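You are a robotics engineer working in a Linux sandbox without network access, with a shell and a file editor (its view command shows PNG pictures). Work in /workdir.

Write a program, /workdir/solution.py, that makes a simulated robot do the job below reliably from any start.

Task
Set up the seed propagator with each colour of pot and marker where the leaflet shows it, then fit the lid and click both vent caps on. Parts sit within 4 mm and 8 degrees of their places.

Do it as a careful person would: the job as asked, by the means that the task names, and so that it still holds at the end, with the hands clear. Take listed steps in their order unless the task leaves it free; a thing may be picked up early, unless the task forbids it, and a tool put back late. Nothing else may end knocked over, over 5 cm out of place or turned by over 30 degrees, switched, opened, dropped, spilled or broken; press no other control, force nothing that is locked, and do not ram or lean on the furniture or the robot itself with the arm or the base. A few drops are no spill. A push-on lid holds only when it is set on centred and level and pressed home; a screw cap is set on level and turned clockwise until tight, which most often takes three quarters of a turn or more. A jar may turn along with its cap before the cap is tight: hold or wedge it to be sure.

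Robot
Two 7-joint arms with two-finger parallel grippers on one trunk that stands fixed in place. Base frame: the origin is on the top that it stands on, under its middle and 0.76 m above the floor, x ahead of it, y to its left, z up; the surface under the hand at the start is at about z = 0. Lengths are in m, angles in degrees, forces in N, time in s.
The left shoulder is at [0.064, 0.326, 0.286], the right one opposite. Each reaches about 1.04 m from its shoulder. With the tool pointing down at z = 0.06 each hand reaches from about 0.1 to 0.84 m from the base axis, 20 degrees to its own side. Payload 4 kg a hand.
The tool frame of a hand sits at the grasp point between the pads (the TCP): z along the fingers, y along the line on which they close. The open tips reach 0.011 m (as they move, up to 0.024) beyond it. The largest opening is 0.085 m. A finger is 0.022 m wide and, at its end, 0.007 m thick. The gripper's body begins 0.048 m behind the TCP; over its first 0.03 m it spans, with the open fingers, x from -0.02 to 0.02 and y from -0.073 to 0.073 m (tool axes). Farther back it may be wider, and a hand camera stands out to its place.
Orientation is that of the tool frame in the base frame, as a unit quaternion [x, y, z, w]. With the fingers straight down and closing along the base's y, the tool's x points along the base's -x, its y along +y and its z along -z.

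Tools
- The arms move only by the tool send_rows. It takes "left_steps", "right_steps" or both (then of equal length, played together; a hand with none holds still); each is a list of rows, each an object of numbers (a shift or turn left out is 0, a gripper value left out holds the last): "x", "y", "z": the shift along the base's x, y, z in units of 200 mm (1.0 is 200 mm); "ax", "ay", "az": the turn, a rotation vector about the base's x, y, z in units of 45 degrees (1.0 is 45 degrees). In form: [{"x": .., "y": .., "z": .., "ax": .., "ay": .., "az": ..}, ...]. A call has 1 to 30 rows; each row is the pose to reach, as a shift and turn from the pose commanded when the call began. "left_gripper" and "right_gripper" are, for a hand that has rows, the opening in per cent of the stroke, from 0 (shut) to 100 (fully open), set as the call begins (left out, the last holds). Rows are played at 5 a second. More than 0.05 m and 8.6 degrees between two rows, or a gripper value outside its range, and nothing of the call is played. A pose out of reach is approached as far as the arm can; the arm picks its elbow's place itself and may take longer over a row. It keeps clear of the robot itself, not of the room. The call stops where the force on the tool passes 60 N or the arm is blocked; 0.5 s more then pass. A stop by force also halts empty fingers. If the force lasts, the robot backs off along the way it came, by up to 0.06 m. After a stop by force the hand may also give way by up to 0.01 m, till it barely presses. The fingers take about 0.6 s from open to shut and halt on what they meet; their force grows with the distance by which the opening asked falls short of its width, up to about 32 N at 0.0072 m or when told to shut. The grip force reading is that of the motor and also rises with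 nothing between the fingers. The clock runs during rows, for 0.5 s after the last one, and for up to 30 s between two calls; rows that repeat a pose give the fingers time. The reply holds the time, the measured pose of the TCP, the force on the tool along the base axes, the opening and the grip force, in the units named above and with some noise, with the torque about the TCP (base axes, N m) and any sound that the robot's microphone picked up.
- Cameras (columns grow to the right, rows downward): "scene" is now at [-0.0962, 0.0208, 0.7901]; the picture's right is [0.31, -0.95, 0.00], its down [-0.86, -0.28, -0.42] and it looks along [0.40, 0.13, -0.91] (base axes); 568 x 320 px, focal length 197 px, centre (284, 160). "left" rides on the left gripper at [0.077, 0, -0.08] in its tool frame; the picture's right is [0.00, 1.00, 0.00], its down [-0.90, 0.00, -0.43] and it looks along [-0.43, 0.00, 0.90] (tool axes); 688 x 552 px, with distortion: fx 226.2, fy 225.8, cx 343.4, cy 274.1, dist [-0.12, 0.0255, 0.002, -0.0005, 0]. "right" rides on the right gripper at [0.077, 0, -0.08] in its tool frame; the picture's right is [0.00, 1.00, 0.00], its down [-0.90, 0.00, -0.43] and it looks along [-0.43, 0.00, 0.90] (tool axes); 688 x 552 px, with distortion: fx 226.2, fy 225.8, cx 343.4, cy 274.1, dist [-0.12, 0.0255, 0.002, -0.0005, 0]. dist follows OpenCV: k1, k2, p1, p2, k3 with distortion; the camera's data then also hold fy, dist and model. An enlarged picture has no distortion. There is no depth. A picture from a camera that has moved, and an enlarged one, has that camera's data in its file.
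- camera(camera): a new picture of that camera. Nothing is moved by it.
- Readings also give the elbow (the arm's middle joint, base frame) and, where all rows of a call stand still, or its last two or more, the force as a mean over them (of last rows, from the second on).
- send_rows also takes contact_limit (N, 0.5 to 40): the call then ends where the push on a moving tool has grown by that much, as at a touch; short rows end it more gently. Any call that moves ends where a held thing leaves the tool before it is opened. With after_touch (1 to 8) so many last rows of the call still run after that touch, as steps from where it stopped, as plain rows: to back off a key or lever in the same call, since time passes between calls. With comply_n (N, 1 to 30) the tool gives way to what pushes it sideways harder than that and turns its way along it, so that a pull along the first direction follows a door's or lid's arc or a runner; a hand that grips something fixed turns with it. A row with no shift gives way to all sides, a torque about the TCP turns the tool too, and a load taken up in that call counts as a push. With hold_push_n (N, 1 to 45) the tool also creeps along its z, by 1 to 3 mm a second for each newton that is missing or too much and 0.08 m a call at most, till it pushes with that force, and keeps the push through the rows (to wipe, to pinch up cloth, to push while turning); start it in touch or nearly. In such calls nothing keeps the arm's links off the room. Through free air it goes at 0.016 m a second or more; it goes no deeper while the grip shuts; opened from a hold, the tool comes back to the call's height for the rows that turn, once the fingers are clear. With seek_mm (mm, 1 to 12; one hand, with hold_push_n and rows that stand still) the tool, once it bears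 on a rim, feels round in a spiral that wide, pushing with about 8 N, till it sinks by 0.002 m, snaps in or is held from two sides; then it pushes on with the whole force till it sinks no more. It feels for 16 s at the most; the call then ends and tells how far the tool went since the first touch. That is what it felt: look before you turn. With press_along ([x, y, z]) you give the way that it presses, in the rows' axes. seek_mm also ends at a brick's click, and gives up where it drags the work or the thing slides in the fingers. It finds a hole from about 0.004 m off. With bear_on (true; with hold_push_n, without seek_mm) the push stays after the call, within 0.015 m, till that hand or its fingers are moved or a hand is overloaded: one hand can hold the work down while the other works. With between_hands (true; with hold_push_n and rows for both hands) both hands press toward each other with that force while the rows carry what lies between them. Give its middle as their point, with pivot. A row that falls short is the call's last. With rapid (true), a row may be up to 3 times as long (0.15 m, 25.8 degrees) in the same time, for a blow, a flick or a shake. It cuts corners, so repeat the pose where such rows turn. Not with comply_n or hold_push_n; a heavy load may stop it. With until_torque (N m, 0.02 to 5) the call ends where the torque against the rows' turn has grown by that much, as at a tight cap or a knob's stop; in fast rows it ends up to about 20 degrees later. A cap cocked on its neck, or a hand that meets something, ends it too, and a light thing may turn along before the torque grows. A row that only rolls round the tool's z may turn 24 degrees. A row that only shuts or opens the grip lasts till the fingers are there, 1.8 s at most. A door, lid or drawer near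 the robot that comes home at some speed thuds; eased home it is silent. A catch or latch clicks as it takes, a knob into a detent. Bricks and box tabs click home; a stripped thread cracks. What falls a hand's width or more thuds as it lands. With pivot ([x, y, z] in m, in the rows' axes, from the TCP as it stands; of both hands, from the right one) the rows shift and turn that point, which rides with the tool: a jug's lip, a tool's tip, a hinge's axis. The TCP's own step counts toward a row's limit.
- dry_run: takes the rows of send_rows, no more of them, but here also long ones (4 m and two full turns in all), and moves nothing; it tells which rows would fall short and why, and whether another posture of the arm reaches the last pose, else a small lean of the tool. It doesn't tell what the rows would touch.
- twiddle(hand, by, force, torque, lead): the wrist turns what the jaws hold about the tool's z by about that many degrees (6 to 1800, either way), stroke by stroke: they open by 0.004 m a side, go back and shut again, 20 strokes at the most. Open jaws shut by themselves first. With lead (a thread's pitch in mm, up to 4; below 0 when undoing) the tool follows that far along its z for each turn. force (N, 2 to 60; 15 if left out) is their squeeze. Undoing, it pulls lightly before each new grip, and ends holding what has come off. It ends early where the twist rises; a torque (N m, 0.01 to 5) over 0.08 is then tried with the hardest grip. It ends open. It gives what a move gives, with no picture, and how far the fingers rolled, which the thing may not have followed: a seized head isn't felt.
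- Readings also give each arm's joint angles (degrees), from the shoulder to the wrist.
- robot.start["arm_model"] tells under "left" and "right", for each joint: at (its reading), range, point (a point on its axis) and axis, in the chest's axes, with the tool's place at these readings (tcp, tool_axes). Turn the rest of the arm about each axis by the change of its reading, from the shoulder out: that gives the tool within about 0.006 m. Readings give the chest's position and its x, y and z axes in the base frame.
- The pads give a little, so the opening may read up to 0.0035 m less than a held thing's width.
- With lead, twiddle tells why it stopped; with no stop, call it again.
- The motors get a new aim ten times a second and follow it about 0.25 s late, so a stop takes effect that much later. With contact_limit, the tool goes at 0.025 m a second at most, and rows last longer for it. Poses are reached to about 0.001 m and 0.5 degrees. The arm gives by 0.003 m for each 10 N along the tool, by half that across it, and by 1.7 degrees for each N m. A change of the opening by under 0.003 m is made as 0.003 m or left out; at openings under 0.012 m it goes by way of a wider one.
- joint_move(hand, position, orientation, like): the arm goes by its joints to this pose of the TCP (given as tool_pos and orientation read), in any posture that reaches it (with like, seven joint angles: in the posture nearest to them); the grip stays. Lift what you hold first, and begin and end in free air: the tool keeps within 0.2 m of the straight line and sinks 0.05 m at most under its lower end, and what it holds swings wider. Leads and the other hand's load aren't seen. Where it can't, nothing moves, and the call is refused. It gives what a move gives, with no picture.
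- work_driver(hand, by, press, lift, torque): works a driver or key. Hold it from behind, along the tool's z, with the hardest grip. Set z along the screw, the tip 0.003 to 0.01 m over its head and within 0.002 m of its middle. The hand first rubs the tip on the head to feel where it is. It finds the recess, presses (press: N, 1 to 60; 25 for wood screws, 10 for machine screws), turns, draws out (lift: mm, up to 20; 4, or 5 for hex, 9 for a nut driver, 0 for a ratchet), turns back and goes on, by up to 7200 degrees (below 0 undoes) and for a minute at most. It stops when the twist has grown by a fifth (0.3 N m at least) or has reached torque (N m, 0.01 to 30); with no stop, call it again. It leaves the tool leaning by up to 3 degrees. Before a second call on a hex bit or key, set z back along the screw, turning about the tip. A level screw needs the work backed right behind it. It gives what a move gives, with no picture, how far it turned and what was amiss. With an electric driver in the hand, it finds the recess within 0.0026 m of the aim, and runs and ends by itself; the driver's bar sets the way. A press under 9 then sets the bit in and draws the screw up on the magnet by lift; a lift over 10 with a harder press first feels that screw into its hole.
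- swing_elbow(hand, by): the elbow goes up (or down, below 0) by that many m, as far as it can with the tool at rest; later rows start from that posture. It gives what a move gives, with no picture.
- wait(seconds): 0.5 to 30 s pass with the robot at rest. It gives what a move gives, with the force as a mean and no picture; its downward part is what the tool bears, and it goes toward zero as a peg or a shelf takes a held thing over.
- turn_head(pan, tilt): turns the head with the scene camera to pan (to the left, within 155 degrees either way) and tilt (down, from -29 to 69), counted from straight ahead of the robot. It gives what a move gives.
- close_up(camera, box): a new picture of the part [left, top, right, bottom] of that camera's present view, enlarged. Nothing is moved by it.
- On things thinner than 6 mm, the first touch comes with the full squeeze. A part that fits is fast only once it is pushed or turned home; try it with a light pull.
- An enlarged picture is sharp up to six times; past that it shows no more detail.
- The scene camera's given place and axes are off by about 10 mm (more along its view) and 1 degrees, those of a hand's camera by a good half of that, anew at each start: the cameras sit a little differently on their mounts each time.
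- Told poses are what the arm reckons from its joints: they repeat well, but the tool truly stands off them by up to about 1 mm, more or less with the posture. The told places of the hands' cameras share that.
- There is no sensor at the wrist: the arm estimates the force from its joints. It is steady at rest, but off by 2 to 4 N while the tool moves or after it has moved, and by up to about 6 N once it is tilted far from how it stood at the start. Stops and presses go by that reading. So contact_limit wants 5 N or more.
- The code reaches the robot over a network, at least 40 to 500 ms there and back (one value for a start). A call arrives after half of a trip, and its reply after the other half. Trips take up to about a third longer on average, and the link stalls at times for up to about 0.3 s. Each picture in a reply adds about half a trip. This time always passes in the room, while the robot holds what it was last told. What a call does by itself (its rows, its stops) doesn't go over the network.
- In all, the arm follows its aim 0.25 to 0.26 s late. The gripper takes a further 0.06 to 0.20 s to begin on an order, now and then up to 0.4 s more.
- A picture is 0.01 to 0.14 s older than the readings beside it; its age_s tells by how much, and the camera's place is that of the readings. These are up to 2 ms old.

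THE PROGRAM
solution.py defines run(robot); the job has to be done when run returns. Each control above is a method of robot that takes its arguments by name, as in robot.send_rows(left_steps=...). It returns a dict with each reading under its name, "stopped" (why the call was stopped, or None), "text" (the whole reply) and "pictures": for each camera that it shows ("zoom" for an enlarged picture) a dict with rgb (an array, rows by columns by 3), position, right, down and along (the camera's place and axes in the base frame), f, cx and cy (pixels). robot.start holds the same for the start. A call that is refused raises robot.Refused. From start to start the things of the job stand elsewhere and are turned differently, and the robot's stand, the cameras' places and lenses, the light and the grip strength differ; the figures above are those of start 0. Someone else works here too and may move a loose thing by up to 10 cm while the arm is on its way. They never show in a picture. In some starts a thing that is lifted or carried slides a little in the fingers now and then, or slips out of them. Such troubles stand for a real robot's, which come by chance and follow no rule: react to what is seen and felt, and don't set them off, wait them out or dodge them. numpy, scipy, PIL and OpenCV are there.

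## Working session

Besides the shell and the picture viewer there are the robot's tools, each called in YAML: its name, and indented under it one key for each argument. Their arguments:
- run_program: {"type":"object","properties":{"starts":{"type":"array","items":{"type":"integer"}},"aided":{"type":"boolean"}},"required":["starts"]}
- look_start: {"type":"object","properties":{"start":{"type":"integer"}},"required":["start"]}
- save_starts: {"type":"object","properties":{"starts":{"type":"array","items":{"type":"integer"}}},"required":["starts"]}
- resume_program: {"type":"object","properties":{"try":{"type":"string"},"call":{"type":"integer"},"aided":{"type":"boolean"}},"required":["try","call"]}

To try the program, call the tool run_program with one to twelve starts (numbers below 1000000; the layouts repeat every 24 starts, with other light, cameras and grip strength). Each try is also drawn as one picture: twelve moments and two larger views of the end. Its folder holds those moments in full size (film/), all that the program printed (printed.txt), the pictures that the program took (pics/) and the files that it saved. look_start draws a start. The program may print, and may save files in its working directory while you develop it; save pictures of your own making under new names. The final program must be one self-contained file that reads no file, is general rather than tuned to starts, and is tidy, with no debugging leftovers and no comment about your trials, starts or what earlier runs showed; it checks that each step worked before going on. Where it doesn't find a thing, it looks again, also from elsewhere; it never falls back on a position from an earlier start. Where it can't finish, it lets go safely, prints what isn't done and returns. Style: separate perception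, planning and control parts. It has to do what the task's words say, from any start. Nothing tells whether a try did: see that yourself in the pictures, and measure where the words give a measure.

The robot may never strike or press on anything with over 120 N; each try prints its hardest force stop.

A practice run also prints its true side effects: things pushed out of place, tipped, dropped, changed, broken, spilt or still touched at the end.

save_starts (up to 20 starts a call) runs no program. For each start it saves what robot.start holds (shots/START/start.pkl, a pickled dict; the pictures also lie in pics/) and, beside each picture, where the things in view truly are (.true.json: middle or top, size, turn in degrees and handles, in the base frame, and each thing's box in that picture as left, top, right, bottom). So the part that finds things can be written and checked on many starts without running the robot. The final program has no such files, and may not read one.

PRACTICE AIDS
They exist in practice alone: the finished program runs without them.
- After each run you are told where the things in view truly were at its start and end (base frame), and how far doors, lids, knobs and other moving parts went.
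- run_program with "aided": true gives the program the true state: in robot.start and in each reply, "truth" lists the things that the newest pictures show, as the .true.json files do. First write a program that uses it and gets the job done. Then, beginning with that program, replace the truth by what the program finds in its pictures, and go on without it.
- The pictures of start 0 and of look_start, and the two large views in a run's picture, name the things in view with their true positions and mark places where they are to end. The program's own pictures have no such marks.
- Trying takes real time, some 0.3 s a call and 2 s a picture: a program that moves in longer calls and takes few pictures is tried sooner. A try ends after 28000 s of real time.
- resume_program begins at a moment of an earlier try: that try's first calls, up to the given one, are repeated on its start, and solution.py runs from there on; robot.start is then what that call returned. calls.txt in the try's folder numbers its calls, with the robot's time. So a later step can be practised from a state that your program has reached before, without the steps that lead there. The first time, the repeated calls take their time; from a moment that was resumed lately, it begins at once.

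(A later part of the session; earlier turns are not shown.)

```bash
cd /workdir; wc -l src/*.py; cat src/a_geometry.py src/b_shapes.py src/c_things.py
```

```text
   232 src/a_geometry.py
   105 src/b_shapes.py
   282 src/c_things.py
   238 src/d_vision.py
   137 src/e_search.py
   243 src/f_eyes.py
   457 src/g_planning.py
   107 src/h_control.py
   444 src/i_job.py
  2245 total
"""Sets up a seed propagator as its leaflet shows: pots, markers, lid, vent caps.

Parts of this file: geometry, models of the things, perception, planning, control, the job.
Lengths are in metres. Poses are 4 x 4 matrices in the robot's base frame.
"""
import contextlib
import itertools
from collections import namedtuple
from functools import cached_property, lru_cache

import cv2
import numpy as np
from scipy.optimize import least_squares
from scipy.spatial.transform import Rotation

# ======================================================================================
# Geometry
# ======================================================================================

MM = 0.001
DEG = np.pi / 180
X, Y, Z = np.eye(3)


class Trouble(Exception):
    """A step could not be done, or did not have its effect."""


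def unit(v):
    v = np.asarray(v, float)
    return v / np.maximum(np.linalg.norm(v, axis=-1, keepdims=True), 1e-12)


def dots(a, b):
    return np.einsum("...i,...i->...", a, b)


def angle_between(a, b):
    return np.arccos(np.clip(dots(unit(a), unit(b)), -1, 1))


def compass(count):
    """So many level directions, evenly spread."""
    angles = np.linspace(0, 2 * np.pi, count, endpoint=False)
    return np.c_[np.cos(angles), np.sin(angles), 0 * angles]


def pose(rot=None, pos=(0, 0, 0)):
    out = np.eye(4)
    if rot is not None:
        out[:3, :3] = rot
    out[:3, 3] = pos
    return out


def shift(x=0.0, y=0.0, z=0.0):
    return pose(None, (x, y, z))


def turn(axis, angle):
    return pose(Rotation.from_rotvec(np.multiply(axis, angle)).as_matrix())


def spins(count, share=1.0):
    """So many turns about z, evenly spread over that share of a full turn."""
    return [turn(Z, 2 * np.pi * share * index / count) for index in range(count)]


def inverse(frame):
    return pose(frame[:3, :3].T, -frame[:3, :3].T @ frame[:3, 3])


def move(frame, points):
    """Points carried by a pose, or by each of a stack of poses."""
    if frame.ndim == 3:
        return points @ frame[:, :3, :3].transpose(0, 2, 1) + frame[:, None, :3, 3]
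    return np.asarray(points) @ frame[:3, :3].T + frame[:3, 3]


def from_twist(twist):
    """The pose made of a shift (first three numbers) and a rotation vector (last three)."""
    return pose(Rotation.from_rotvec(twist[3:]).as_matrix(), twist[:3])


def to_twist(frame):
    return np.r_[frame[:3, 3], Rotation.from_matrix(frame[:3, :3]).as_rotvec()]


def aligning(a, b):
    """The smallest turn that takes direction a to direction b."""
    axis = np.cross(unit(a), unit(b))
    if np.linalg.norm(axis) < 1e-9:
        axis = np.cross(a, X if abs(unit(a)[0]) < 0.9 else Y)
    return turn(unit(axis), angle_between(a, b))


def turned_about(frame, rotation, point):
    return shift(*point) @ rotation @ shift(*-np.asarray(point)) @ frame


def raised(frames, rise):
    return shift(z=rise) @ frames


def backed(frames, distance):
    """Tool poses moved upward, but such that what is between the fingers stays midway between them."""
    across, moved = frames[..., :3, 1], np.array(frames)
    moved[..., :3, 3] += distance * unit(Z - across[..., 2:] * across)
    return moved


def tilt_of(frame):
    return angle_between(frame[..., :3, 2], Z)


def squared(frame, about):
    """The pose turned about a point until the axis that is nearest to upright is upright."""
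    up = frame[:3, np.argmax(np.abs(frame[2, :3]))]
    return turned_about(frame, aligning(up * np.sign(up[2]), Z), move(frame, about))


def stiffness(shifts, turns):
    """The information matrix of a pose that is known to so many metres and radians."""
    return np.diag(1 / np.r_[np.broadcast_to(shifts, 3), np.broadcast_to(turns, 3)] ** 2)


def restrained(frame, about, shifts, turns):
    """The same for a thing at this pose, with the shifts and turns counted along the axes of another pose."""
    rot, pos = (inverse(about) @ frame)[:3, :3], (inverse(about) @ frame)[:3, 3]
    carry = np.block([[rot, np.cross(pos, rot.T).T], [0 * rot, rot]])
    return carry.T @ stiffness(shifts, turns) @ carry


class Block:
    """A box with faces along the axes of the thing that it belongs to."""

    def __init__(self, low, high):
        self.middle = np.add(low, high) / 2
        self.half = np.abs(np.subtract(high, low)) / 2

    def distance(self, points):
        out = np.abs(points - self.middle) - self.half
        beyond = np.maximum(out, 0)
        return np.sqrt(dots(beyond, beyond)) + np.minimum(np.maximum(np.maximum(out[..., 0], out[..., 1]), out[..., 2]), 0)

    def cuts(self, starts, spans, shrink):
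        """Which of the segments pass through the box, made smaller by shrink."""
        half = np.maximum(self.half - shrink, 1e-4)
        spans = np.where(np.abs(spans) < 1e-12, 1e-12, spans)
        a, b = (self.middle - half - starts) / spans, (self.middle + half - starts) / spans
        return np.maximum(np.minimum(a, b).max(axis=-1), 0) < np.minimum(np.maximum(a, b).min(axis=-1), 1)

    def corners(self):
        return self.middle + self.half * np.array(list(itertools.product((-1, 1), repeat=3)))

    def surface(self, spacing):
        lines = [np.linspace(-1, 1, int(np.ceil(2 * half / spacing)) + 1) for half in self.half]
        grid = np.array(list(itertools.product(*lines)))
        return self.middle + self.half * grid[np.abs(grid).max(axis=1) == 1]


class Tube:
    """A cylinder along z, hollow if it has a bore."""

    def __init__(self, radius, low, high, bore=0.0, at=(0.0, 0.0)):
        self.middle = np.array([at[0], at[1], (low + high) / 2])
        self.radius, self.bore, self.half = radius, bore, (high - low) / 2

    def distance(self, points):
        rel = points - self.middle
        side, end = np.hypot(rel[..., 0], rel[..., 1]) - self.radius, np.abs(rel[..., 2]) - self.half
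        return np.hypot(np.maximum(side, 0), np.maximum(end, 0)) + np.minimum(np.maximum(side, end), 0)

    def cuts(self, starts, spans, shrink):
        """Which of the segments pass through the wall, made smaller by shrink."""
        rel, half = starts - self.middle, max(self.half - shrink, 1e-4)
        rise = np.where(np.abs(spans[:, 2]) < 1e-12, 1e-12, spans[:, 2])
        a, b = (-half - rel[:, 2]) / rise, (half - rel[:, 2]) / rise
        square = np.maximum(dots(spans[:, :2], spans[:, :2]), 1e-12)
        nearest = -dots(rel[:, :2], spans[:, :2]) / square
        miss = dots(rel[:, :2], rel[:, :2]) - nearest ** 2 * square
        chord = np.sqrt(np.maximum((self.radius - shrink) ** 2 - miss, 0) / square)
        enter = np.maximum(np.maximum(np.minimum(a, b), nearest - chord), 0)
        leave = np.minimum(np.minimum(np.maximum(a, b), nearest + chord), 1)
        widest = miss + square * np.maximum((enter - nearest) ** 2, (leave - nearest) ** 2)
        return (enter < leave) & ((self.bore == 0) | (widest > (self.bore + shrink) ** 2))

    def corners(self):
        ring = self.radius * compass(20)
        return self.middle + np.r_[ring - self.half * Z, ring + self.half * Z]

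    def surface(self, spacing):
        ring = self.radius * compass(max(8, int(2 * np.pi * self.radius / spacing)))
        heights = np.linspace(-self.half, self.half, int(np.ceil(2 * self.half / spacing)) + 1)
        return self.middle + np.concatenate([ring + height * Z for height in heights])


class Body:
    """Solids at a pose: something that hides things or is in the way."""

    def __init__(self, name, frame, solids):
        self.name, self.frame, self.solids = name, frame, solids
        corners = np.concatenate([solid.corners() for solid in solids])
        self.bounds = Block(corners.min(axis=0), corners.max(axis=0))

    def distance(self, points, exact_within=0.05):
        local = move(inverse(self.frame), points)
        found = self.bounds.distance(local)
        near = found < exact_within
        if near.any():
            found[near] = np.min([solid.distance(local[near]) for solid in self.solids], axis=0)
        return found

    def cuts(self, starts, ends, shrink=0.0):
        back = inverse(self.frame)
        starts, ends = np.broadcast_arrays(move(back, starts), move(back, ends))
        found = self.bounds.cuts(starts, ends - starts, min(shrink, 0))
        if found.any():
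            starts, ends = starts[found], ends[found]
            found[found] = np.any([solid.cuts(starts, ends - starts, shrink) for solid in self.solids], axis=0)
        return found


def distance_to_line(points, start, end):
    along = np.clip(dots(points - start, end - start) / dots(end - start, end - start), 0, 1)
    return np.linalg.norm(points - start - along[..., None] * (end - start), axis=-1)


def rod(name, start, end, radius):
    """A round body from one point to another, and its radius beyond both."""
    length = np.linalg.norm(np.subtract(end, start))
    return Body(name, shift(*start) @ aligning(Z, np.subtract(end, start)), [Tube(radius, -radius, length + radius)])


# ======================================================================================
# Models of the things
# ======================================================================================

DARK = 0.3      # brightness of soil and print, as a share of the plastic's
STEP = 2 * MM   # spacing of the points along an edge
BOARD_TOP = 10 * MM


def edge(points, along, first, second, convex=True, bare=False):
    """Points on an edge between two faces, each (normal, way into the face, width, tone).

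    A bare edge stands against another colour even where its own thing lies behind it.
    """
    count = len(points)
    fields = dict(point=points, along=np.broadcast_to(along, (count, 3)),
                  convex=np.full(count, convex), bare=np.full(count, bare))
    for index, key in enumerate(("normal", "inward", "width", "tone")):
        size = (count, 3) if index < 2 else (count,)
        fields[key] = np.stack([np.broadcast_to(face[index], size) for face in (first, second)], axis=1)
    return fields


def sweep(profile, stations, tones=None, bare=()):
    """The edges made by a profile of (outward, up) points that runs with the solid on its left."""
    profile = np.asarray(profile, float)
    runs = np.diff(profile, axis=0)
    tones = tones or [1.0] * len(runs)
    edges = []
    for index in range(1, len(runs)):
        origins, outward = stations(profile[index, 0])
        faces = []
        for side, sign in ((index - 1, -1), (index, 1)):
            out, up = unit(runs[side])
            faces.append((up * outward - out * Z, sign * (out * outward + up * Z), np.hypot(*runs[side]), tones[side]))
        convex = runs[index - 1, 0] * runs[index, 1] > runs[index - 1, 1] * runs[index, 0]
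        edges.append(edge(origins + profile[index, 1] * Z, np.cross(Z, outward), *faces, convex, index in bare))
    return edges


def circle(at=(0.0, 0.0), step=STEP):
    def stations(radius):
        outward = compass(max(12, int(2 * np.pi * radius / step)))
        return radius * outward + (at[0], at[1], 0), outward
    return stations


def rectangle(half_x, half_y, at=(0.0, 0.0), step=3 * STEP, corner=7 * MM):
    def stations(offset):
        origins, outward = [], []
        for way, far, wide in ((X, half_x, half_y), (-X, half_x, half_y), (Y, half_y, half_x), (-Y, half_y, half_x)):
            spots = np.linspace(corner - wide, wide - corner, max(2, int(2 * wide / step)))
            origins.append((far + offset) * way + spots[:, None] * np.cross(Z, way) + (at[0], at[1], 0))
            outward.append(np.tile(way, (len(spots), 1)))
        return np.concatenate(origins), np.concatenate(outward)
    return stations


def plate(outline, half, count, corner=2 * MM):
    """The edges, of so many points each, of a plate that is 2 * half thick along y.

    Its outline runs anticlockwise in x and z.
    """
    corners = np.array([(x, 0, z) for x, z in outline])
    runs = np.roll(corners, -1, axis=0) - corners
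    lengths, ways = np.linalg.norm(runs, axis=1), unit(runs)
    normals = np.cross(Y, ways)
    edges = []
    for index, start in enumerate(corners):
        spots = np.linspace(corner, lengths[index] - corner, count)[:, None]
        for side in (Y, -Y):
            edges.append(edge(start + spots * ways[index] + half * side, ways[index],
                              (side, -normals[index], 0.01, 1.0), (normals[index], -side, 2 * half, 1.0)))
        spots = np.linspace(-half / 2, half / 2, 4)[:, None]
        edges.append(edge(start + spots * Y, Y, (normals[index - 1], -ways[index - 1], lengths[index - 1], 1.0),
                          (normals[index], ways[index], lengths[index], 1.0), ways[index] @ normals[index - 1] < 0))
    return edges


class Shape:
    """What a kind of thing looks like, how much room it takes and how it can be held.

    solids are its coloured parts and hull is all of it. cones are round walls as (radius, z, radius, z),
    soil is a dark face as (radius, z). rests are the ways it is likely to be turned when it is found, slants those
    in which it leans on something, stands those in which it can be set down on a level top, and turns those about
    its z that leave it looking the same. floor is the middle of the range of heights at which it may rest.
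    """

    def __init__(self, edges, solids, rests, hull=None, cones=(), soil=None, turns=1, holds=(), slants=(),
                 stands=(np.eye(4),), floor=BOARD_TOP / 2):
        self.edges = {key: np.concatenate([part[key] for part in edges]) for key in edges[0]}
        self.solids, self.hull, self.cones, self.soil, self.holds = solids, hull or solids, cones, soil, holds
        self.turns, self.round, self.floor = spins(turns), turns > 2, floor
        self.corners = np.concatenate([solid.corners() for solid in self.hull])
        self.middle = (self.corners.min(axis=0) + self.corners.max(axis=0)) / 2
        self.reach = np.linalg.norm(self.corners - self.middle, axis=1).max()
        self.surface = np.concatenate([solid.surface(self.reach / 4) for solid in self.hull])
        self.rests, self.slants, self.stands = ([self.resting(way) for way in ways] for ways in (rests, slants, stands))

    def resting(self, rotation):
        """The pose so turned, with the middle above the origin and the lowest point at z = 0."""
        middle = move(rotation, self.middle)
        return shift(-middle[0], -middle[1], -move(rotation, self.corners)[:, 2].min()) @ rotation


DOWN = pose(np.diag([-1.0, 1.0, -1.0]))
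ACROSS = turn(Z, 90 * DEG)
ENDWAYS = pose(np.transpose([Y, Z, X]))
WIDEST = 85 * MM
PAD_HALF = 11 * MM


def tip_reach(opening):
    """How far the finger tips reach beyond the tool's point; the fingers swing on 57 mm links."""
    return min(np.sqrt(57.2 ** 2 - (opening / MM / 2 - 4.9) ** 2) - 32, 24.5) * MM
< truncated lines 361-371 >
...or side in (-1, 1)]
    wide = max(half + 0.031, 0.063)
    return links + [Block((-0.02, -0.04, -0.08), (0.02, 0.04, -0.048)), Block((-0.02, -wide, -0.11), (0.02, wide, -0.06))]


HOUSING = [Block((-0.056, -0.038, -0.145), (0.04, 0.038, -0.078)), Block((-0.045, -0.045, -0.18), (0.09, 0.045, -0.14))]
CAMERA_CASE = Block((0.04, -0.023, -0.118), (0.1, 0.023, -0.072))
MAST = Body("mast", np.eye(4), [Tube(0.047, 0, 0.09), Block((-0.11, -0.03, 0.06), (0.06, 0.03, 0.105)),
                                Block((-0.2, -0.03, 0.1), (0.025, 0.03, 0.7))])


class Hold:
    """A way to hold a thing: the tool's pose in the thing's frame, and the width between the pads.

    The fingers lean by so much from the thing's z. The pinch is where they cross it: at that height, so far inset
    from their tips and aside of their middle. A grazing hold has only a corner of each pad on a flat thing that lies.
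    """

    def __init__(self, width, height, lean, inset=10 * MM, facing=np.eye(4), aside=0.0):
        self.width, self.narrowest, self.lean, self.grazing = width, 0.88 * width - MM, lean, inset < 0
        self.pinch = shift(x=aside, z=tip_reach(width) - inset)
        self.frame = shift(z=height) @ facing @ turn(Y, -lean) @ DOWN @ inverse(self.pinch)
        self.cost = 0.25 * abs(lean) / DEG + 10 * (inset < 10 * MM)

    @classmethod
    def up_to(cls, width, limit, lean, facing=np.eye(4)):
        """The hold in which the pads come along the thing's z as far as the given height."""
        ahead = 10 * MM * np.cos(lean) + PAD_HALF * abs(np.sin(lean)) * np.sign(np.cos(lean))
        return cls(width, limit + ahead, lean, facing=facing)

    @classmethod
    def by_corner(cls, width, height, lean, facing):
        return cls(width, height, lean, -3 * MM, facing, -PAD_HALF * np.sign(np.round(np.sin(2 * lean), 3)))


def leans(most, least=0):
    return [angle * DEG for angle in range(-most, most + 1, 15) if abs(angle) >= least]


def tipped(angle, count):
    return [spin @ turn(Y, angle * DEG) for spin in spins(count)]


def pot_shape():
    foot, wall, collar, bore, heel, neck, top, soil = np.array([23, 26.2, 28, 24.4, 2, 42, 54, 48]) * MM
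    profile = [(0, 0), (foot - MM, 0), (foot, heel), (wall, neck), (collar, neck), (collar, top), (bore, top), (bore, soil)]
    heights = np.linspace(heel, neck, 4)
    solids = [Tube(radius, low, high) for radius, low, high in zip(np.linspace(foot, wall, 4), heights, heights[1:])]
    holds = [Hold(2 * collar, (neck + top) / 2, lean, inset=17 * MM) for lean in leans(90)]
    holds += [Hold(2 * collar, (neck + top) / 2, lean, inset=7 * MM) for lean in leans(90, 75)]
    holds += [Hold(51 * MM, 24 * MM, lean, inset=8 * MM) for lean in leans(135, 90)]
    holds += [Hold(top, top / 2, 90 * DEG, inset=6 * MM, facing=ENDWAYS)]
    return Shape(sweep(profile, circle(), bare=(6,)), solids + [Tube(foot - MM, 0, heel), Tube(collar, neck, top, bore)],
                 rests=[np.eye(4)] + tipped(17, 8) + tipped(83, 16) + tipped(180, 1), stands=[np.eye(4)] + tipped(83, 8),
                 slants=tipped(38, 12) + tipped(60, 16) + tipped(108, 16) + tipped(135, 12) + tipped(160, 8),
                 cones=[(foot, heel, wall, neck), (collar, neck, collar, top)], soil=(bore, soil), turns=24, holds=holds)


def cap_shape():
    radius, bore, depth, wall, top = np.array([19, 15, 11, 14.6, 16.2]) * MM
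    profile = [(0, depth), (bore, depth), (bore, 0), (radius, 0), (radius, wall)]
    profile += [(ring * MM, top) for ring in (14.1, 12.1, 10.4, 5.5, 3.9, 0)]
    holds = [Hold.up_to(2 * radius, 3 * MM, lean) for lean in leans(45)]
    holds += [Hold.up_to(2 * radius, top - 4 * MM, lean) for lean in leans(180, 135)]
    holds += [Hold(2 * radius, wall / 2, lean) for lean in leans(90, 90)]
    stands = [np.eye(4)] + tipped(90, 8) + tipped(180, 1)
    return Shape(sweep(profile, circle(step=1.5 * MM), [1] * 6 + [DARK, 1, DARK, 1]),
                 [Tube(radius, 0, wall, bore), Tube(radius, depth, wall)], hull=[Tube(radius, 0, top)],
                 rests=stands + tipped(25, 8), slants=tipped(55, 8) + tipped(125, 8) + tipped(155, 8), stands=stands,
                 cones=[(radius, 0, radius, wall)], turns=24, holds=holds)


def marker_shape():
    """It is held by its edges, so that the hand's camera faces it."""
    stem, label, neck, top, half = np.array([6, 19, 56.7, 80, 1.5]) * MM
    outline = [(-stem, 0), (stem, 0), (stem, neck), (label, neck), (label, top), (-label, top), (-label, neck), (-stem, neck)]
    solids = [Block((-stem, -half, 0), (stem, half, neck + MM)), Block((-label, -half, neck), (label, half, top))]
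    holds = [Hold.up_to(2 * label, neck + 3 * MM, lean, ACROSS) for lean in leans(45)]
    holds += [Hold.by_corner(2 * side, height * MM, lean, ACROSS)
              for side, height in ((label, 73), (stem, 38), (stem, 14)) for lean in leans(135, 45 if side == stem else 30)]
    holds += [Hold.by_corner(top - neck, (neck + top) / 2, side * lean * DEG, shift(x=x * MM) @ ENDWAYS)
              for lean, x in ((60, 13), (90, 19), (120, 13)) for side in (-1, 1)]
    holds += [Hold(2 * stem, 25 * MM, lean * DEG, facing=ACROSS) for lean in (-90, 90, 180)]
    lying = turn(X, 90 * DEG)
    return Shape(plate(outline, half, 14), solids, rests=spins(12, 0.5) + [spin @ lying for spin in spins(24)],
                 slants=[spin @ turn(X, angle * DEG) for angle in (35, 65, 115, 140) for spin in spins(24)],
                 stands=[spin @ lying for spin in spins(8)], turns=2, holds=holds)


def fence(half_x, half_y, width, low, high):
    """Four walls round a rectangle."""
    return [wall for side in (-1, 1) for wall in (
        Block((side * half_x, -half_y, low), (side * (half_x - width), half_y, high)),
        Block((-half_x, side * half_y, low), (half_x, side * (half_y - width), high)))]


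LID_TOP = 101.4 * MM
NECKS = [(0.0, 75 * MM), (0.0, -75 * MM)]


def lid_shape():
    half_x, half_y, rail, under, over = np.array([95, 118, 3.5, 97.6, 101.1]) * MM
    outer, inner, neck, chamfer = np.array([14.9, 10.4, 112, 1.5]) * MM
    grip_x, grip_y, grip_top = np.array([7.8, 25.6, 126]) * MM
    edges = sweep([(-rail, under), (0, under), (0, over), (-rail, over), (-rail, over - MM)], rectangle(half_x, half_y))
    edges += sweep([(-grip_x, LID_TOP), (0, LID_TOP), (0, grip_top), (-grip_x, grip_top)],
                   rectangle(grip_x, grip_y, step=STEP, corner=2.5 * MM))
    raised = [Block((-grip_x, -grip_y, LID_TOP), (grip_x, grip_y, grip_top))]
    for at in NECKS:
        edges += sweep([(inner, LID_TOP), (outer, LID_TOP), (outer, neck - chamfer), (outer - chamfer, neck),
                        (inner, neck), (inner, LID_TOP), (outer, LID_TOP)], circle(at))
        raised += [Tube(outer, LID_TOP, neck - chamfer, inner, at), Tube(outer - chamfer, LID_TOP, neck, inner, at)]
    return Shape(edges, raised + fence(half_x, half_y, rail, under, over), rests=spins(36, 0.5), turns=2,
                 slants=[spin @ turn(axis, angle * DEG) for angle in (14, 28, 42, 90) for axis in compass(4) for spin in spins(15, 0.5)],
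                 hull=raised + [Block((-half_x, -half_y, 0), (half_x, half_y, LID_TOP))],
                 holds=[Hold.up_to(2 * grip_x, LID_TOP + 4 * MM, lean, ACROSS) for lean in leans(45)])


FLOOR = 16.4 * MM
RINGS = [(side * 44 * MM, row * MM) for row in (74, -34) for side in (-1, 1)]
SLOTS = [(side * 44 * MM, row * MM) for row in (25, -83) for side in (-1, 1)]


def base_shape():
    """x runs to the base's right and y to its back; each slot lies in front of its ring."""
    half_x, half_y, rim, rim_top, rim_chamfer = np.array([101.5, 124.5, 5.3, 26.9, 2.9]) * MM
    outer, inner, ring_top, chamfer = np.array([29.25, 24.4, 34, 2]) * MM
    slot_x, slot_y, slot_top = np.array([10.5, 6, 31.8]) * MM
    edges = sweep([(-rim, 0), (0, 0), (0, rim_top), (rim_chamfer - rim, rim_top), (-rim, rim_top - rim_chamfer),
                   (-rim, FLOOR), (-2 * rim, FLOOR)], rectangle(half_x, half_y))
    solids = [Block((-half_x, -half_y, 0), (half_x, half_y, FLOOR))] + fence(half_x, half_y, rim - MM, 0, rim_top)
    for at in RINGS:
        edges += sweep([(outer + rim, FLOOR), (outer, FLOOR), (outer, ring_top), (inner + chamfer, ring_top),
                        (inner, ring_top - chamfer), (inner, FLOOR), (inner - rim, FLOOR)], circle(at, 2 * STEP))
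        solids += [Tube(outer, FLOOR, ring_top - chamfer, inner, at), Tube(outer, FLOOR, ring_top, inner + chamfer, at)]
    for x, y in SLOTS:
        edges += sweep([(rim, FLOOR), (0, FLOOR), (0, slot_top), (-chamfer, slot_top)],
                       rectangle(slot_x, slot_y, (x, y), STEP, MM))
        solids.append(Block((x - slot_x, y - slot_y, FLOOR), (x + slot_x, y + slot_y, slot_top)))
    return Shape(edges, solids, rests=spins(48))


def board_shape():
    half_x, half_y = 0.13, 0.15
    return Shape(sweep([(-0.01, 0), (0, 0), (0, BOARD_TOP), (-0.01, BOARD_TOP)], rectangle(half_x, half_y)),
                 [Block((-half_x, -half_y, 0), (half_x, half_y, BOARD_TOP))], rests=spins(24, 0.5), turns=2, floor=0)


def leaflet_shape():
    """x runs to the reader's right and z up the page. Only its lowest part stands out against the bench."""
    half, height, low, thick = 0.21, 0.297, 0.1, MM
    edges = plate([(-half, 0), (half, 0), (half, low), (-half, low)], thick, 40)
    return Shape([part for part in edges if part["point"][:, 2].min() < low - MM], [Block((-half, -thick, 0), (half, thick, low))],
                 rests=[turn(Z, yaw * DEG) @ turn(X, -27 * DEG) for yaw in range(-110, -69, 4)],
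                 hull=[Block((-half, -thick, 0), (half, thick, height))], floor=MM)


POT, CAP, MARKER, LID = pot_shape(), cap_shape(), marker_shape(), lid_shape()
BASE, BOARD, LEAFLET = base_shape(), board_shape(), leaflet_shape()
HOLDER = Block((-0.011, -0.0065, 0), (0.011, 0.0065, 0.014))
PERCHES = (0.035, 0.07, 0.115)  # heights at which a fallen part may be caught: by the rings, the pots, the lid
COLOURS = ("red", "white", "blue", "yellow")
BENCH_DEPTH, BENCH_LENGTH = 0.665, 1.29


class Thing:
    """One thing. Its frame is None until it is found; it rides along with its carrier, a hand or another thing."""

    def __init__(self, name, shape, colour):
        self.name, self.shape, self.colour = name, shape, colour
        self.carrier = self.local = None
        self.lost, self.fallen = True, False

    @property
    def frame(self):
        return self.local if self.carrier is None else self.carrier.frame @ self.local

    @frame.setter
    def frame(self, frame):
        self.local = frame if self.carrier is None else inverse(self.carrier.frame) @ frame

    def ride_on(self, carrier):
        frame, self.carrier = self.frame, carrier
        self.frame = frame

    @property
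    def middle(self):
        return move(self.frame, self.shape.middle)

    @property
    def corners(self):
        return move(self.frame, self.shape.corners)

    def body(self, frame=None):
        return Body(self.name, self.frame if frame is None else frame, self.shape.hull)


class Seat:
    """A place for a part: its pose on its host (or on the bench), and how far above that the two first meet."""

    def __init__(self, host, local, entry=0.0):
        self.host, self.local, self.entry = host, local, entry

    @property
    def frame(self):
        return self.local if self.host is None else self.host.frame @ self.local


class Bench:
    """What is known of the bench, the things on it and the room round it."""

    def __init__(self):
        self.base, self.lid = Thing("base", BASE, "green"), Thing("lid", LID, "green")
        self.leaflet = Thing("leaflet", LEAFLET, "white")
        self.boards = [Thing(f"board {number}", BOARD, "board") for number in (1, 2)]
        self.pots = {colour: Thing(f"{colour} pot", POT, colour) for colour in COLOURS}
        self.markers = {colour: Thing(f"{colour} marker", MARKER, colour) for colour in COLOURS}
        self.caps = [Thing(f"vent cap {number}", CAP, "orange") for number in (1, 2)]
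        self.contents = [*self.pots.values(), *self.markers.values()]
        self.parts = [*self.contents, self.lid, *self.caps]
        self.things = [self.base, self.lid, self.leaflet, *self.contents, *self.caps, *self.boards]
        self.holders = []
        self.ends = (-0.6, 0.5)     # to the right and left; the nearest that they can be, until they are seen
        self.unsafe_below = 0.14    # what has not been seen may be as high as the lid

    def bodies(self, without=()):
        return [thing.body() for thing in self.things if thing.frame is not None and thing not in without] + self.holders

    def beyond_boards(self, points):
        """How far each point lies outside the nearest board, seen from above; negative over a board."""
        return np.min([(np.abs(move(inverse(board.frame), points)) - BOARD.corners.max(axis=0))[:, :2].max(axis=1)
                       for board in self.boards if board.frame is not None] + [np.ones(len(points))], axis=0)

    def unsunk(self, shape, frame):
        """The pose raised by as much as it has a thing sunk into the top or a board."""
        corners = move(frame, shape.corners)
        depths = BOARD_TOP * (self.beyond_boards(corners) < -4 * MM) - corners[:, 2]
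        return raised(frame, np.clip(depths.max(), 0, 5 * MM))

    def seats(self, pots, markers):
        """Each part's seat, in the order of the work, given the colours that go into the rings and slots."""
        seats = {self.pots[colour]: Seat(self.base, shift(*at, FLOOR), 18 * MM) for colour, at in zip(pots, RINGS)}
        seats.update({self.markers[colour]: Seat(self.base, shift(*at, FLOOR), 15.5 * MM) for colour, at in zip(markers, SLOTS)})
        seats[self.lid] = Seat(self.base, shift(z=FLOOR), 10.5 * MM)
        seats.update({cap: Seat(self.lid, shift(*at, LID_TOP), 10.5 * MM) for cap, at in zip(self.caps, NECKS)})
        return seats

    def room(self):
        """The top, the walls at its ends and back, and the space taken by what hangs on them."""
        loose = [part.corners[:, 1] for part in self.parts if part.frame is not None and part.carrier is None]
        taken = np.clip(np.concatenate([self.ends, *loose]), self.ends[0] - 0.04, self.ends[1] + 0.04)
        right, left = taken.min(), taken.max()
        spaces = {"top": ((-1, -2, -1), (2, 2, 0)), "back wall": ((BENCH_DEPTH, -2, 0), (2, 2, 2)),
                  "left wall": ((-1, left, 0), (2, 2, 2)), "right wall": ((-1, -2, 0), (2, right, 2)),
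                  "drawers": ((0.52, -2, 0.31), (2, 2, 2)), "shelf": ((0.46, -2, 0.83), (2, 2, 2)),
                  "blackboard": ((-1, left - 0.035, 0.42), (2, 2, 2)), "rack": ((-1, -2, 0.2), (-0.01, -0.39, 2)),
                  "cabinet": ((0.24, -2, 0.52), (2, right + 0.175, 2))}
        if self.leaflet.frame is None:
            spaces["back of the bench"] = ((0.45, -2, 0), (2, 2, 0.22))
        return [MAST] + [Body(name, np.eye(4), [Block(*corners)]) for name, corners in spaces.items()]
```

```bash
cd /workdir; cat src/i_job.py
```

```text
# ======================================================================================
# The job
# ======================================================================================

ATTEMPTS = 8            # at a step, before it is put off or given up
TOUCH = 8               # N, the push at which a hand on its way in has met something
DRAGGING = 6            # N, the push of the finger tips on a thing that they drag
SEATING = 10            # N, enough to seat a loose fit
GRIP_HOLDS = 22         # N, the hardest push under which a part stays put between the fingers
NEAR_PLACE = (6 * MM, 8 * DEG)  # as seen from the hand that has just let go
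IN_PLACE = (3 * MM, 6 * DEG)    # as seen in the inspection


class Setback(Exception):
    """The lid is off again, so the work has to be gone through from its start."""


class Job:
    """The steps of the work. Each makes sure of its effect and raises Trouble if that is missing."""

    def __init__(self, robot):
        self.machine, self.bench = Machine(robot), Bench()
        self.arms = self.machine.arms
        self.planner, self.eyes = Planner(self.bench, self.arms), Eyes(self.machine, self.bench)
        self.seats, self.stands = {}, {}

    # ----- Getting about

    def park(self, arm):
        home = self.planner.home(arm)
        if np.abs(home - arm.joints).max() > 2 * DEG:
            arm.follow(self.planner.route(arm, home))

    def go(self, arm, posture):
        if arm.other.load is None:
            self.park(arm.other)
        load = arm.load
        try:
            arm.follow(self.planner.route(arm, posture))
        except Trouble:
            if arm.load is load:
                self.planner.shunned[arm].append(posture)
            raise

    def look_at(self, points, distance, wishes, without=(), arms=None):
        """Brings an empty hand's camera to where it sees the points, and returns its arm."""
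        arms = arms or [arm for arm in self.arms if arm.load is None]
        arm, posture = self.planner.view(arms, points, distance, wishes, without)
        self.go(arm, posture)
        return arm

    def insist(self, step, *arguments):
        """Repeats a step, each time from how things then stand, until it reports that it is done."""
        self.planner.doubt = 0
        for _ in range(ATTEMPTS):
            try:
                if step(*arguments):
                    return
            except Trouble as trouble:
                print(f"Trying again: {trouble}.")
                self.planner.doubt += 1
        raise Trouble("a step failed again and again")

    # ----- Finding things

    def scan(self, point, way, things, thorough=False):
        """Looks for those of the things that are lost from one lookout, and returns the picture taken there."""
        arm = self.look_at([point], 0.36, way, things)
        picture = self.eyes.wide(arm)
        lost = [thing for thing in self.bench.things if thing in things and thing.lost]
        found = [self.eyes.spot(thing, arm, picture, thorough) for thing in lost]
        for index, thing in enumerate(lost):
            if thing.lost and any(found[index:]):
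                self.eyes.spot(thing, arm, picture, thorough)
        return picture

    def hunt(self, things, skip=0):
        """Looks from one lookout after another, but for the first few, until none of the things is lost."""
        lost = [thing for thing in things if thing.lost]
        for arm in self.arms:
            if lost and arm.load is not None:
                self.park(arm)
        lookouts = self.planner.lookouts([thing.middle for thing in lost if thing.frame is not None])
        for point, way in itertools.islice(lookouts, skip, None):
            if any(thing.lost for thing in lost):
                with contextlib.suppress(Trouble):
                    self.scan(point, way, lost, thorough=True)
        if any(thing.lost for thing in lost):
            raise Trouble("not found: " + ", ".join(thing.name for thing in lost if thing.lost))

    def calibrate(self, arm):
        base, pictures = self.bench.base, []
        self.hunt([base])
        for way in compass(4):
            self.look_at(base.corners[:8], 0.3, unit(0.6 * way - Z), [base], [arm])
            pictures.append(self.eyes.close(arm, base.corners, margin=0.035))
        base.lost = not self.eyes.calibrate(arm, pictures)
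        return not base.lost

    def survey(self):
        """Finds the bench's ends and all that stands on it."""
        bench = self.bench
        pictures = [self.scan(point, way, bench.things) for point, way in itertools.islice(self.planner.lookouts(), 3)]
        left = bench_end(pictures[0], bench.bodies())
        bench.ends = (left - BENCH_LENGTH, left)
        self.hunt([bench.leaflet, *bench.parts], skip=3)
        bench.holders = [Body("holder", marker.frame, [HOLDER]) for marker in bench.markers.values()]
        bench.unsafe_below = 0.075
        return True

    def read_leaflet(self):
        leaflet = self.bench.leaflet
        self.hunt([leaflet])
        for aside in (0, 0.5, -0.5):
            way = unit(leaflet.frame[:3, :3] @ (aside, 1, 0))
            pots, markers = self.eyes.read_leaflet(self.look_at(move(leaflet.frame, PANELS), 0.3, way, [leaflet]))
            if pots and markers:
                self.seats = self.bench.seats(pots, markers)
                return True
        leaflet.lost = True
        raise Trouble("the leaflet cannot be read")

    # ----- Moving one part

    def hover(self, thing, plan, opening):
        """Brings the hand above a thing, makes sure of where that is, and returns the plan's tool pose put right."""
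        arm, planned = plan.arm, thing.frame
        self.go(arm, plan.posture)
        arm.grip(opening)
        if not (self.eyes.check(thing, arm) and within(thing.shape, thing.frame, planned, 5 * MM, 6 * DEG)):
            raise Trouble(f"the {thing.name} is not where it was")
        tool = motion(thing.shape, planned, thing.frame) @ plan.tool
        arm.slide(backed(tool, BACK_OFF))
        return tool

    def drag(self, thing):
        """Draws a thing out of a tight place with the shut finger tips."""
        plan = self.planner.drag(thing)
        if plan is None:
            return
        arm, tool = plan.arm, self.hover(thing, plan, 0)
        arm.slide(raised(tool, -np.ptp(thing.corners[:, 2]) - 4 * MM), step=5 * MM, contact_limit=TOUCH)
        thing.frame, thing.lost = shift(*plan.stroke) @ thing.frame, True
        arm.slide(shift(*plan.stroke) @ arm.frame, step=8 * MM, hold_push_n=DRAGGING, press_along=[0, 0, -1])
        arm.slide(backed(arm.frame, BACK_OFF))

    def take(self, thing, seat):
        """Picks a thing up such that it can be put on the seat."""
        grasp = self.planner.grasp(thing, thing.frame, seat.frame)
        if grasp is None:
            thing.lost = True
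            raise Trouble(f"there is no way to get hold of the {thing.name} for its place")
        arm, opening = grasp.arm, grasp.opening
        tool, planned = self.hover(thing, grasp, opening), thing.frame
        try:
            if arm.slide(tool, contact_limit=TOUCH):
                thing.lost = True
                raise Trouble(f"the fingers met something on the way to the {thing.name}")
            if not (self.eyes.check(thing, arm, 4 * MM) and within(thing.shape, thing.frame, planned, 4 * MM, 6 * DEG)):
                raise Trouble(f"the {thing.name} has moved")
            if grasp.hold.grazing:
                arm.slide(raised(tool, -10 * MM), step=2.5 * MM, contact_limit=TOUCH)
                arm.slide(raised(arm.frame, (tip_reach(opening) - tip_reach(grasp.hold.width)) * tool[2, 2]))
            self.stands.setdefault(thing, Seat(None, thing.frame, 2 * HOLDER.half[2] * (thing.shape is MARKER)))
            arm.seize(thing, grasp.hold)
        except Trouble:
            arm.grip(opening)
            arm.slide(backed(arm.frame, BACK_OFF))
            raise
        arm.slide(raised(arm.frame, rise_to_carry(thing.shape, thing.frame)))

    def hand_over(self, giver, seat):
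        """Passes the held thing to the other hand, which takes it such that it can be put on the seat."""
        thing = giver.load
        self.gauge(giver, None)
        plan = self.planner.handover(giver, seat.frame)
        if plan is None:
            raise Trouble(f"the {thing.name} cannot be put in its place as it is held")
        posture, grasp = plan
        taker, opening, planned = grasp.arm, grasp.opening, thing.local
        self.go(giver, posture)
        self.go(taker, grasp.posture)
        taker.grip(opening)
        away = taker.frame
        try:
            for distances in ([BACK_OFF, 0.03], [0], [0]):
                thing.local = self.eyes.held(giver, [self.eyes.close(taker, thing.corners)])
                if not within(thing.shape, thing.local, planned, 6 * MM, 8 * DEG):
                    raise Trouble(f"the {thing.name} has moved in the fingers")
                if any(taker.slide(thing.frame @ grasp.tool @ shift(z=-far), contact_limit=TOUCH) for far in distances):
                    raise Trouble(f"the fingers met something on the way to the {thing.name}")
            taker.seize(thing, grasp.hold)
        except Trouble:
            taker.grip(opening)
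            taker.slide(away)
            raise
        giver.release()
        giver.slide(giver.frame @ shift(z=-BACK_OFF))

    def gauge(self, arm, host):
        """Measures the held thing and its host. The lid hides the base from its own hand, so the other one looks."""
        thing = arm.load
        thing.local = self.eyes.held(arm, [self.eyes.close(arm, thing.corners)])
        if host is None:
            return
        if thing.shape is LID:
            observer = self.look_at(move(host.frame, host.shape.surface), 0.36, unit(compass(8)[1::2] - 0.6 * Z), [host])
            self.eyes.locate(host, [self.eyes.anchored(observer, thing, host)])
            self.park(observer)
        else:
            self.eyes.check(host, arm)
        if host.lost:
            raise Trouble(f"the {host.name} is not where it was")

    def line_up(self, arm, seat):
        """Brings the held thing to just above its seat, and returns that seat as the thing is turned for it."""
        thing = arm.load
        for leeway in (1.5, 2.5, 3, 3):
            plan = self.planner.delivery(arm, seat)
            if plan is None:
                raise Trouble(f"the {thing.name} cannot be put there as it is held")
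            turned, planned = plan[0], plan[0].frame @ inverse(thing.local)
            self.go(arm, plan[1])
            self.gauge(arm, seat.host)
            tool = turned.frame @ inverse(thing.local)
            change = to_twist(inverse(planned) @ tool)
            if np.linalg.norm(change[:3]) > 6 * MM or np.linalg.norm(change[3:]) > 5 * DEG:
                continue
            arm.slide(raised(tool, arm.frame[2, 3] - tool[2, 3]))
            stopped = arm.slide(raised(tool, seat.entry + 5 * MM), contact_limit=TOUCH)
            again = self.eyes.held(arm, [self.eyes.close(arm, thing.corners)])
            if not stopped and within(thing.shape, again, thing.local, leeway * MM, leeway * DEG):
                arm.slide(raised(tool, seat.entry + 4 * MM))
                return turned
            thing.local = again
            arm.slide(raised(arm.frame, rise_to_carry(thing.shape, thing.frame)))
        raise Trouble(f"the {thing.name} does not stay lined up with its place")

    def lower(self, arm, seat):
        """Sets the held thing down into its seat, feeling for the way in if it does not sink by itself."""
        thing = arm.load
        if thing.shape is not CAP:
            arm.slide(raised(seat.frame, -3 * MM) @ inverse(thing.local), step=3 * MM, contact_limit=TOUCH)
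        arm.push(SEATING, rows=12 if thing.shape is CAP else 8)
        if thing.frame[2, 3] - seat.frame[2, 3] > (0.75 if thing.shape is CAP else 0.3) * seat.entry > 0:
            arm.push(SEATING, seek_mm=4)
        if thing.shape in (CAP, LID) and seat.host is not None and thing.frame[2, 3] - seat.frame[2, 3] < 0.75 * seat.entry:
            arm.push(GRIP_HOLDS)
        if thing.frame[2, 3] - seat.frame[2, 3] > max(0.4 * seat.entry, 4 * MM) and thing.shape is not CAP:
            arm.slide(raised(arm.frame, rise_to_carry(thing.shape, thing.frame)))
            raise Trouble(f"the {thing.name} does not go down into its place")

    def press_home(self, arm, cap, clicked):
        """Presses on a cap that sits on its neck with the shut fingers, harder each time, until it clicks."""
        arm.grip(0)
        tools, _, postures = self.planner.pokes(arm, cap, [0])
        if len(tools) == 0:
            raise Trouble(f"the {cap.name} cannot be reached from above")
        self.go(arm, postures[0])
        arm.slide(raised(tools[0], -3 * MM), contact_limit=TOUCH)
        for force in (28, 36, 45):
            if not clicked():
                arm.push(force, rows=12)
        arm.slide(backed(arm.frame, BACK_OFF))

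    def put(self, arm, seat):
        """Puts the held thing on a seat, lets go and looks whether it sits there."""
        thing = arm.load
        seat = self.line_up(arm, seat)
        self.machine.heard.clear()
        self.lower(arm, seat)
        arm.release()
        arm.slide(backed(arm.frame, BACK_OFF))
        thing.frame = raised(seat.frame, (thing.frame[2, 3] - seat.frame[2, 3]) * (thing.shape is CAP or seat.host is None))
        if not self.eyes.check(thing, arm, 5 * MM):
            raise Trouble(f"the {thing.name} is not where it was put")
        if seat.host is None:
            return

        def clicked():
            return any("snap" in sound or "click" in sound for sound in self.machine.heard)

        if thing.shape is CAP and not clicked() and within(CAP, thing.frame, seat.frame, 9 * MM, 10 * DEG):
            self.press_home(arm, thing, clicked)
            thing.frame = seat.frame
            self.eyes.check(thing, arm, 5 * MM)
        if thing.lost or not within(thing.shape, thing.frame, seat.frame, *NEAR_PLACE) or (thing.shape is CAP and not clicked()):
            raise Trouble(f"the {thing.name} does not sit right")
        thing.ride_on(seat.host)

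    def bring(self, thing, seat):
        if thing.carrier not in self.arms:
            self.take(thing, seat)
        for _ in range(2):
            if self.planner.delivery(thing.carrier, seat) is None:
                self.hand_over(thing.carrier, seat)
        self.put(thing.carrier, seat)

    def set_aside(self, thing):
        """Takes a round part to a free place, and any other back to where it stood."""
        self.hunt([thing])
        place = self.planner.stopover(thing, self.seats[thing].frame) if thing.shape.round else self.stands[thing]
        if place is None:
            raise Trouble(f"there is no free place for the {thing.name}")
        if thing.carrier is not None or not within(thing.shape, thing.frame, place.frame, 0.03, 10 * DEG):
            self.bring(thing, place)
        return True

    def make_room(self, thing):
        """Has another look at a thing that the hands hardly get at, then clears its surroundings or draws it out."""
        thing.lost = True
        self.hunt([thing])
        effort = self.planner.effort(thing, thing.frame)
        blockers = self.planner.blockers(thing) if effort > CRAMPED else []
        for part in blockers:
            self.insist(self.set_aside, part)
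            thing.lost = True
        if not blockers and effort > CRAMPED * (1 if self.planner.doubt % 2 else 3):
            self.drag(thing)
        self.hunt([thing])

    def install(self, thing):
        seat, lid = self.seats[thing], self.bench.lid
        for arm in self.arms:
            if arm.load is not thing:
                self.set_down(arm)
        if lid.fallen:
            raise Setback
        self.hunt([seat.host, thing])
        if thing.carrier is None and self.planner.effort(thing, thing.frame) > CRAMPED:
            self.make_room(thing)
        if seat.host is lid and lid.carrier is None:
            raise Setback
        if thing.carrier is not seat.host:
            self.bring(thing, seat)
        return True

    def keep_in_reach(self, cap):
        """Moves a cap that the fitted lid would keep the hands from."""
        lid = self.bench.lid
        fitted = self.seats[lid].frame
        goal, later = fitted @ self.seats[cap].local, [lid.body(fitted)]
        self.hunt([cap])
        grasp = self.planner.grasp(cap, cap.frame, goal, later) if cap.carrier is None else None
        if cap.carrier is lid or (grasp is not None and grasp.cost < CRAMPED):
            return True
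        place = self.planner.stopover(cap, goal, later)
        if place is None:
            raise Trouble(f"there is no free place for the {cap.name}")
        self.bring(cap, place)
        return False

    # ----- The whole

    def inspect(self, things):
        """Looks at fitted parts from one side after another, and counts those not seen to sit right as loose again."""
        base, doubtful = self.bench.base, list(things)
        for way in unit(np.array([(1, 0.4, -1), (-1, -0.4, -1.4), (0.6, -0.8, -1.2), (-0.6, 0.8, -1.2)])):
            if doubtful:
                points = np.concatenate([thing.corners for thing in doubtful])
                arm = self.look_at(points[::8], 0.27, way, self.bench.things)
                if self.bench.lid in things or self.eyes.check(base, arm):
                    doubtful = [thing for thing in doubtful if not self.sits_right(thing, arm)]
        for thing in doubtful:
            print(f"The {thing.name} does not sit right.")
            thing.ride_on(None)
        return not doubtful

    def sits_right(self, thing, arm):
        goal = self.seats[thing].frame
        thing.frame = goal
        return self.eyes.check(thing, arm, 5 * MM) and within(thing.shape, thing.frame, goal, *IN_PLACE)

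    def complete(self, things):
        """Fits these parts in their order, putting off any that will not go, and has a look at the result."""
        for _ in range(3):
            for thing in filter(things.__contains__, self.seats):
                try:
                    self.insist(self.install, thing)
                except Trouble:
                    print(f"Putting off the {thing.name}.")
                    for arm in self.arms:
                        self.insist(self.set_down, arm)
            if all(thing.carrier is not None for thing in things) and self.inspect(things):
                return
        raise Trouble("not all parts could be fitted")

    def assemble(self):
        bench = self.bench
        if bench.lid.fallen:
            self.insist(self.set_aside, bench.lid)
            bench.lid.fallen = False
        self.complete(bench.contents)
        for cap in bench.caps:
            with contextlib.suppress(Trouble):
                self.insist(self.keep_in_reach, cap)
        self.insist(self.install, bench.lid)
        self.complete([bench.lid, *bench.caps])

    def work(self):
        for arm in self.arms:
            self.insist(self.calibrate, arm)
        self.insist(self.survey)
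        self.insist(self.read_leaflet)
        for _ in range(ATTEMPTS):
            with contextlib.suppress(Setback):
                return self.assemble()

    def set_down(self, arm):
        """Lowers what a hand still holds until it touches, at a free place if there is one, and lets go."""
        thing = arm.load
        if thing is not None:
            with contextlib.suppress(Trouble):
                posture = self.planner.drop_off(arm)
                if posture is not None:
                    self.go(arm, posture)
        if arm.load is not None:
            above = arm.frame
            arm.slide(raised(above, -2 * MM - thing.corners[:, 2].min()), contact_limit=TOUCH)
            arm.release()
            thing.lost = True
            arm.slide(above)
        return True

    def finish(self):
        """Empties the hands, takes them away and tells what is left to do."""
        for arm in self.arms:
            with contextlib.suppress(Trouble):
                self.insist(self.set_down, arm)
            with contextlib.suppress(Trouble):
                self.park(arm)
        left = [thing.name for thing in self.bench.parts if thing not in self.seats or thing.carrier is not self.seats[thing].host]
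        print("Not done: " + ", ".join(left) + "." if left else "Done: pots, markers, lid and both vent caps are fitted.")


def run(robot):
    job = Job(robot)
    try:
        job.work()
    except Trouble as trouble:
        print(f"Stopped: {trouble}.")
    job.finish()
```

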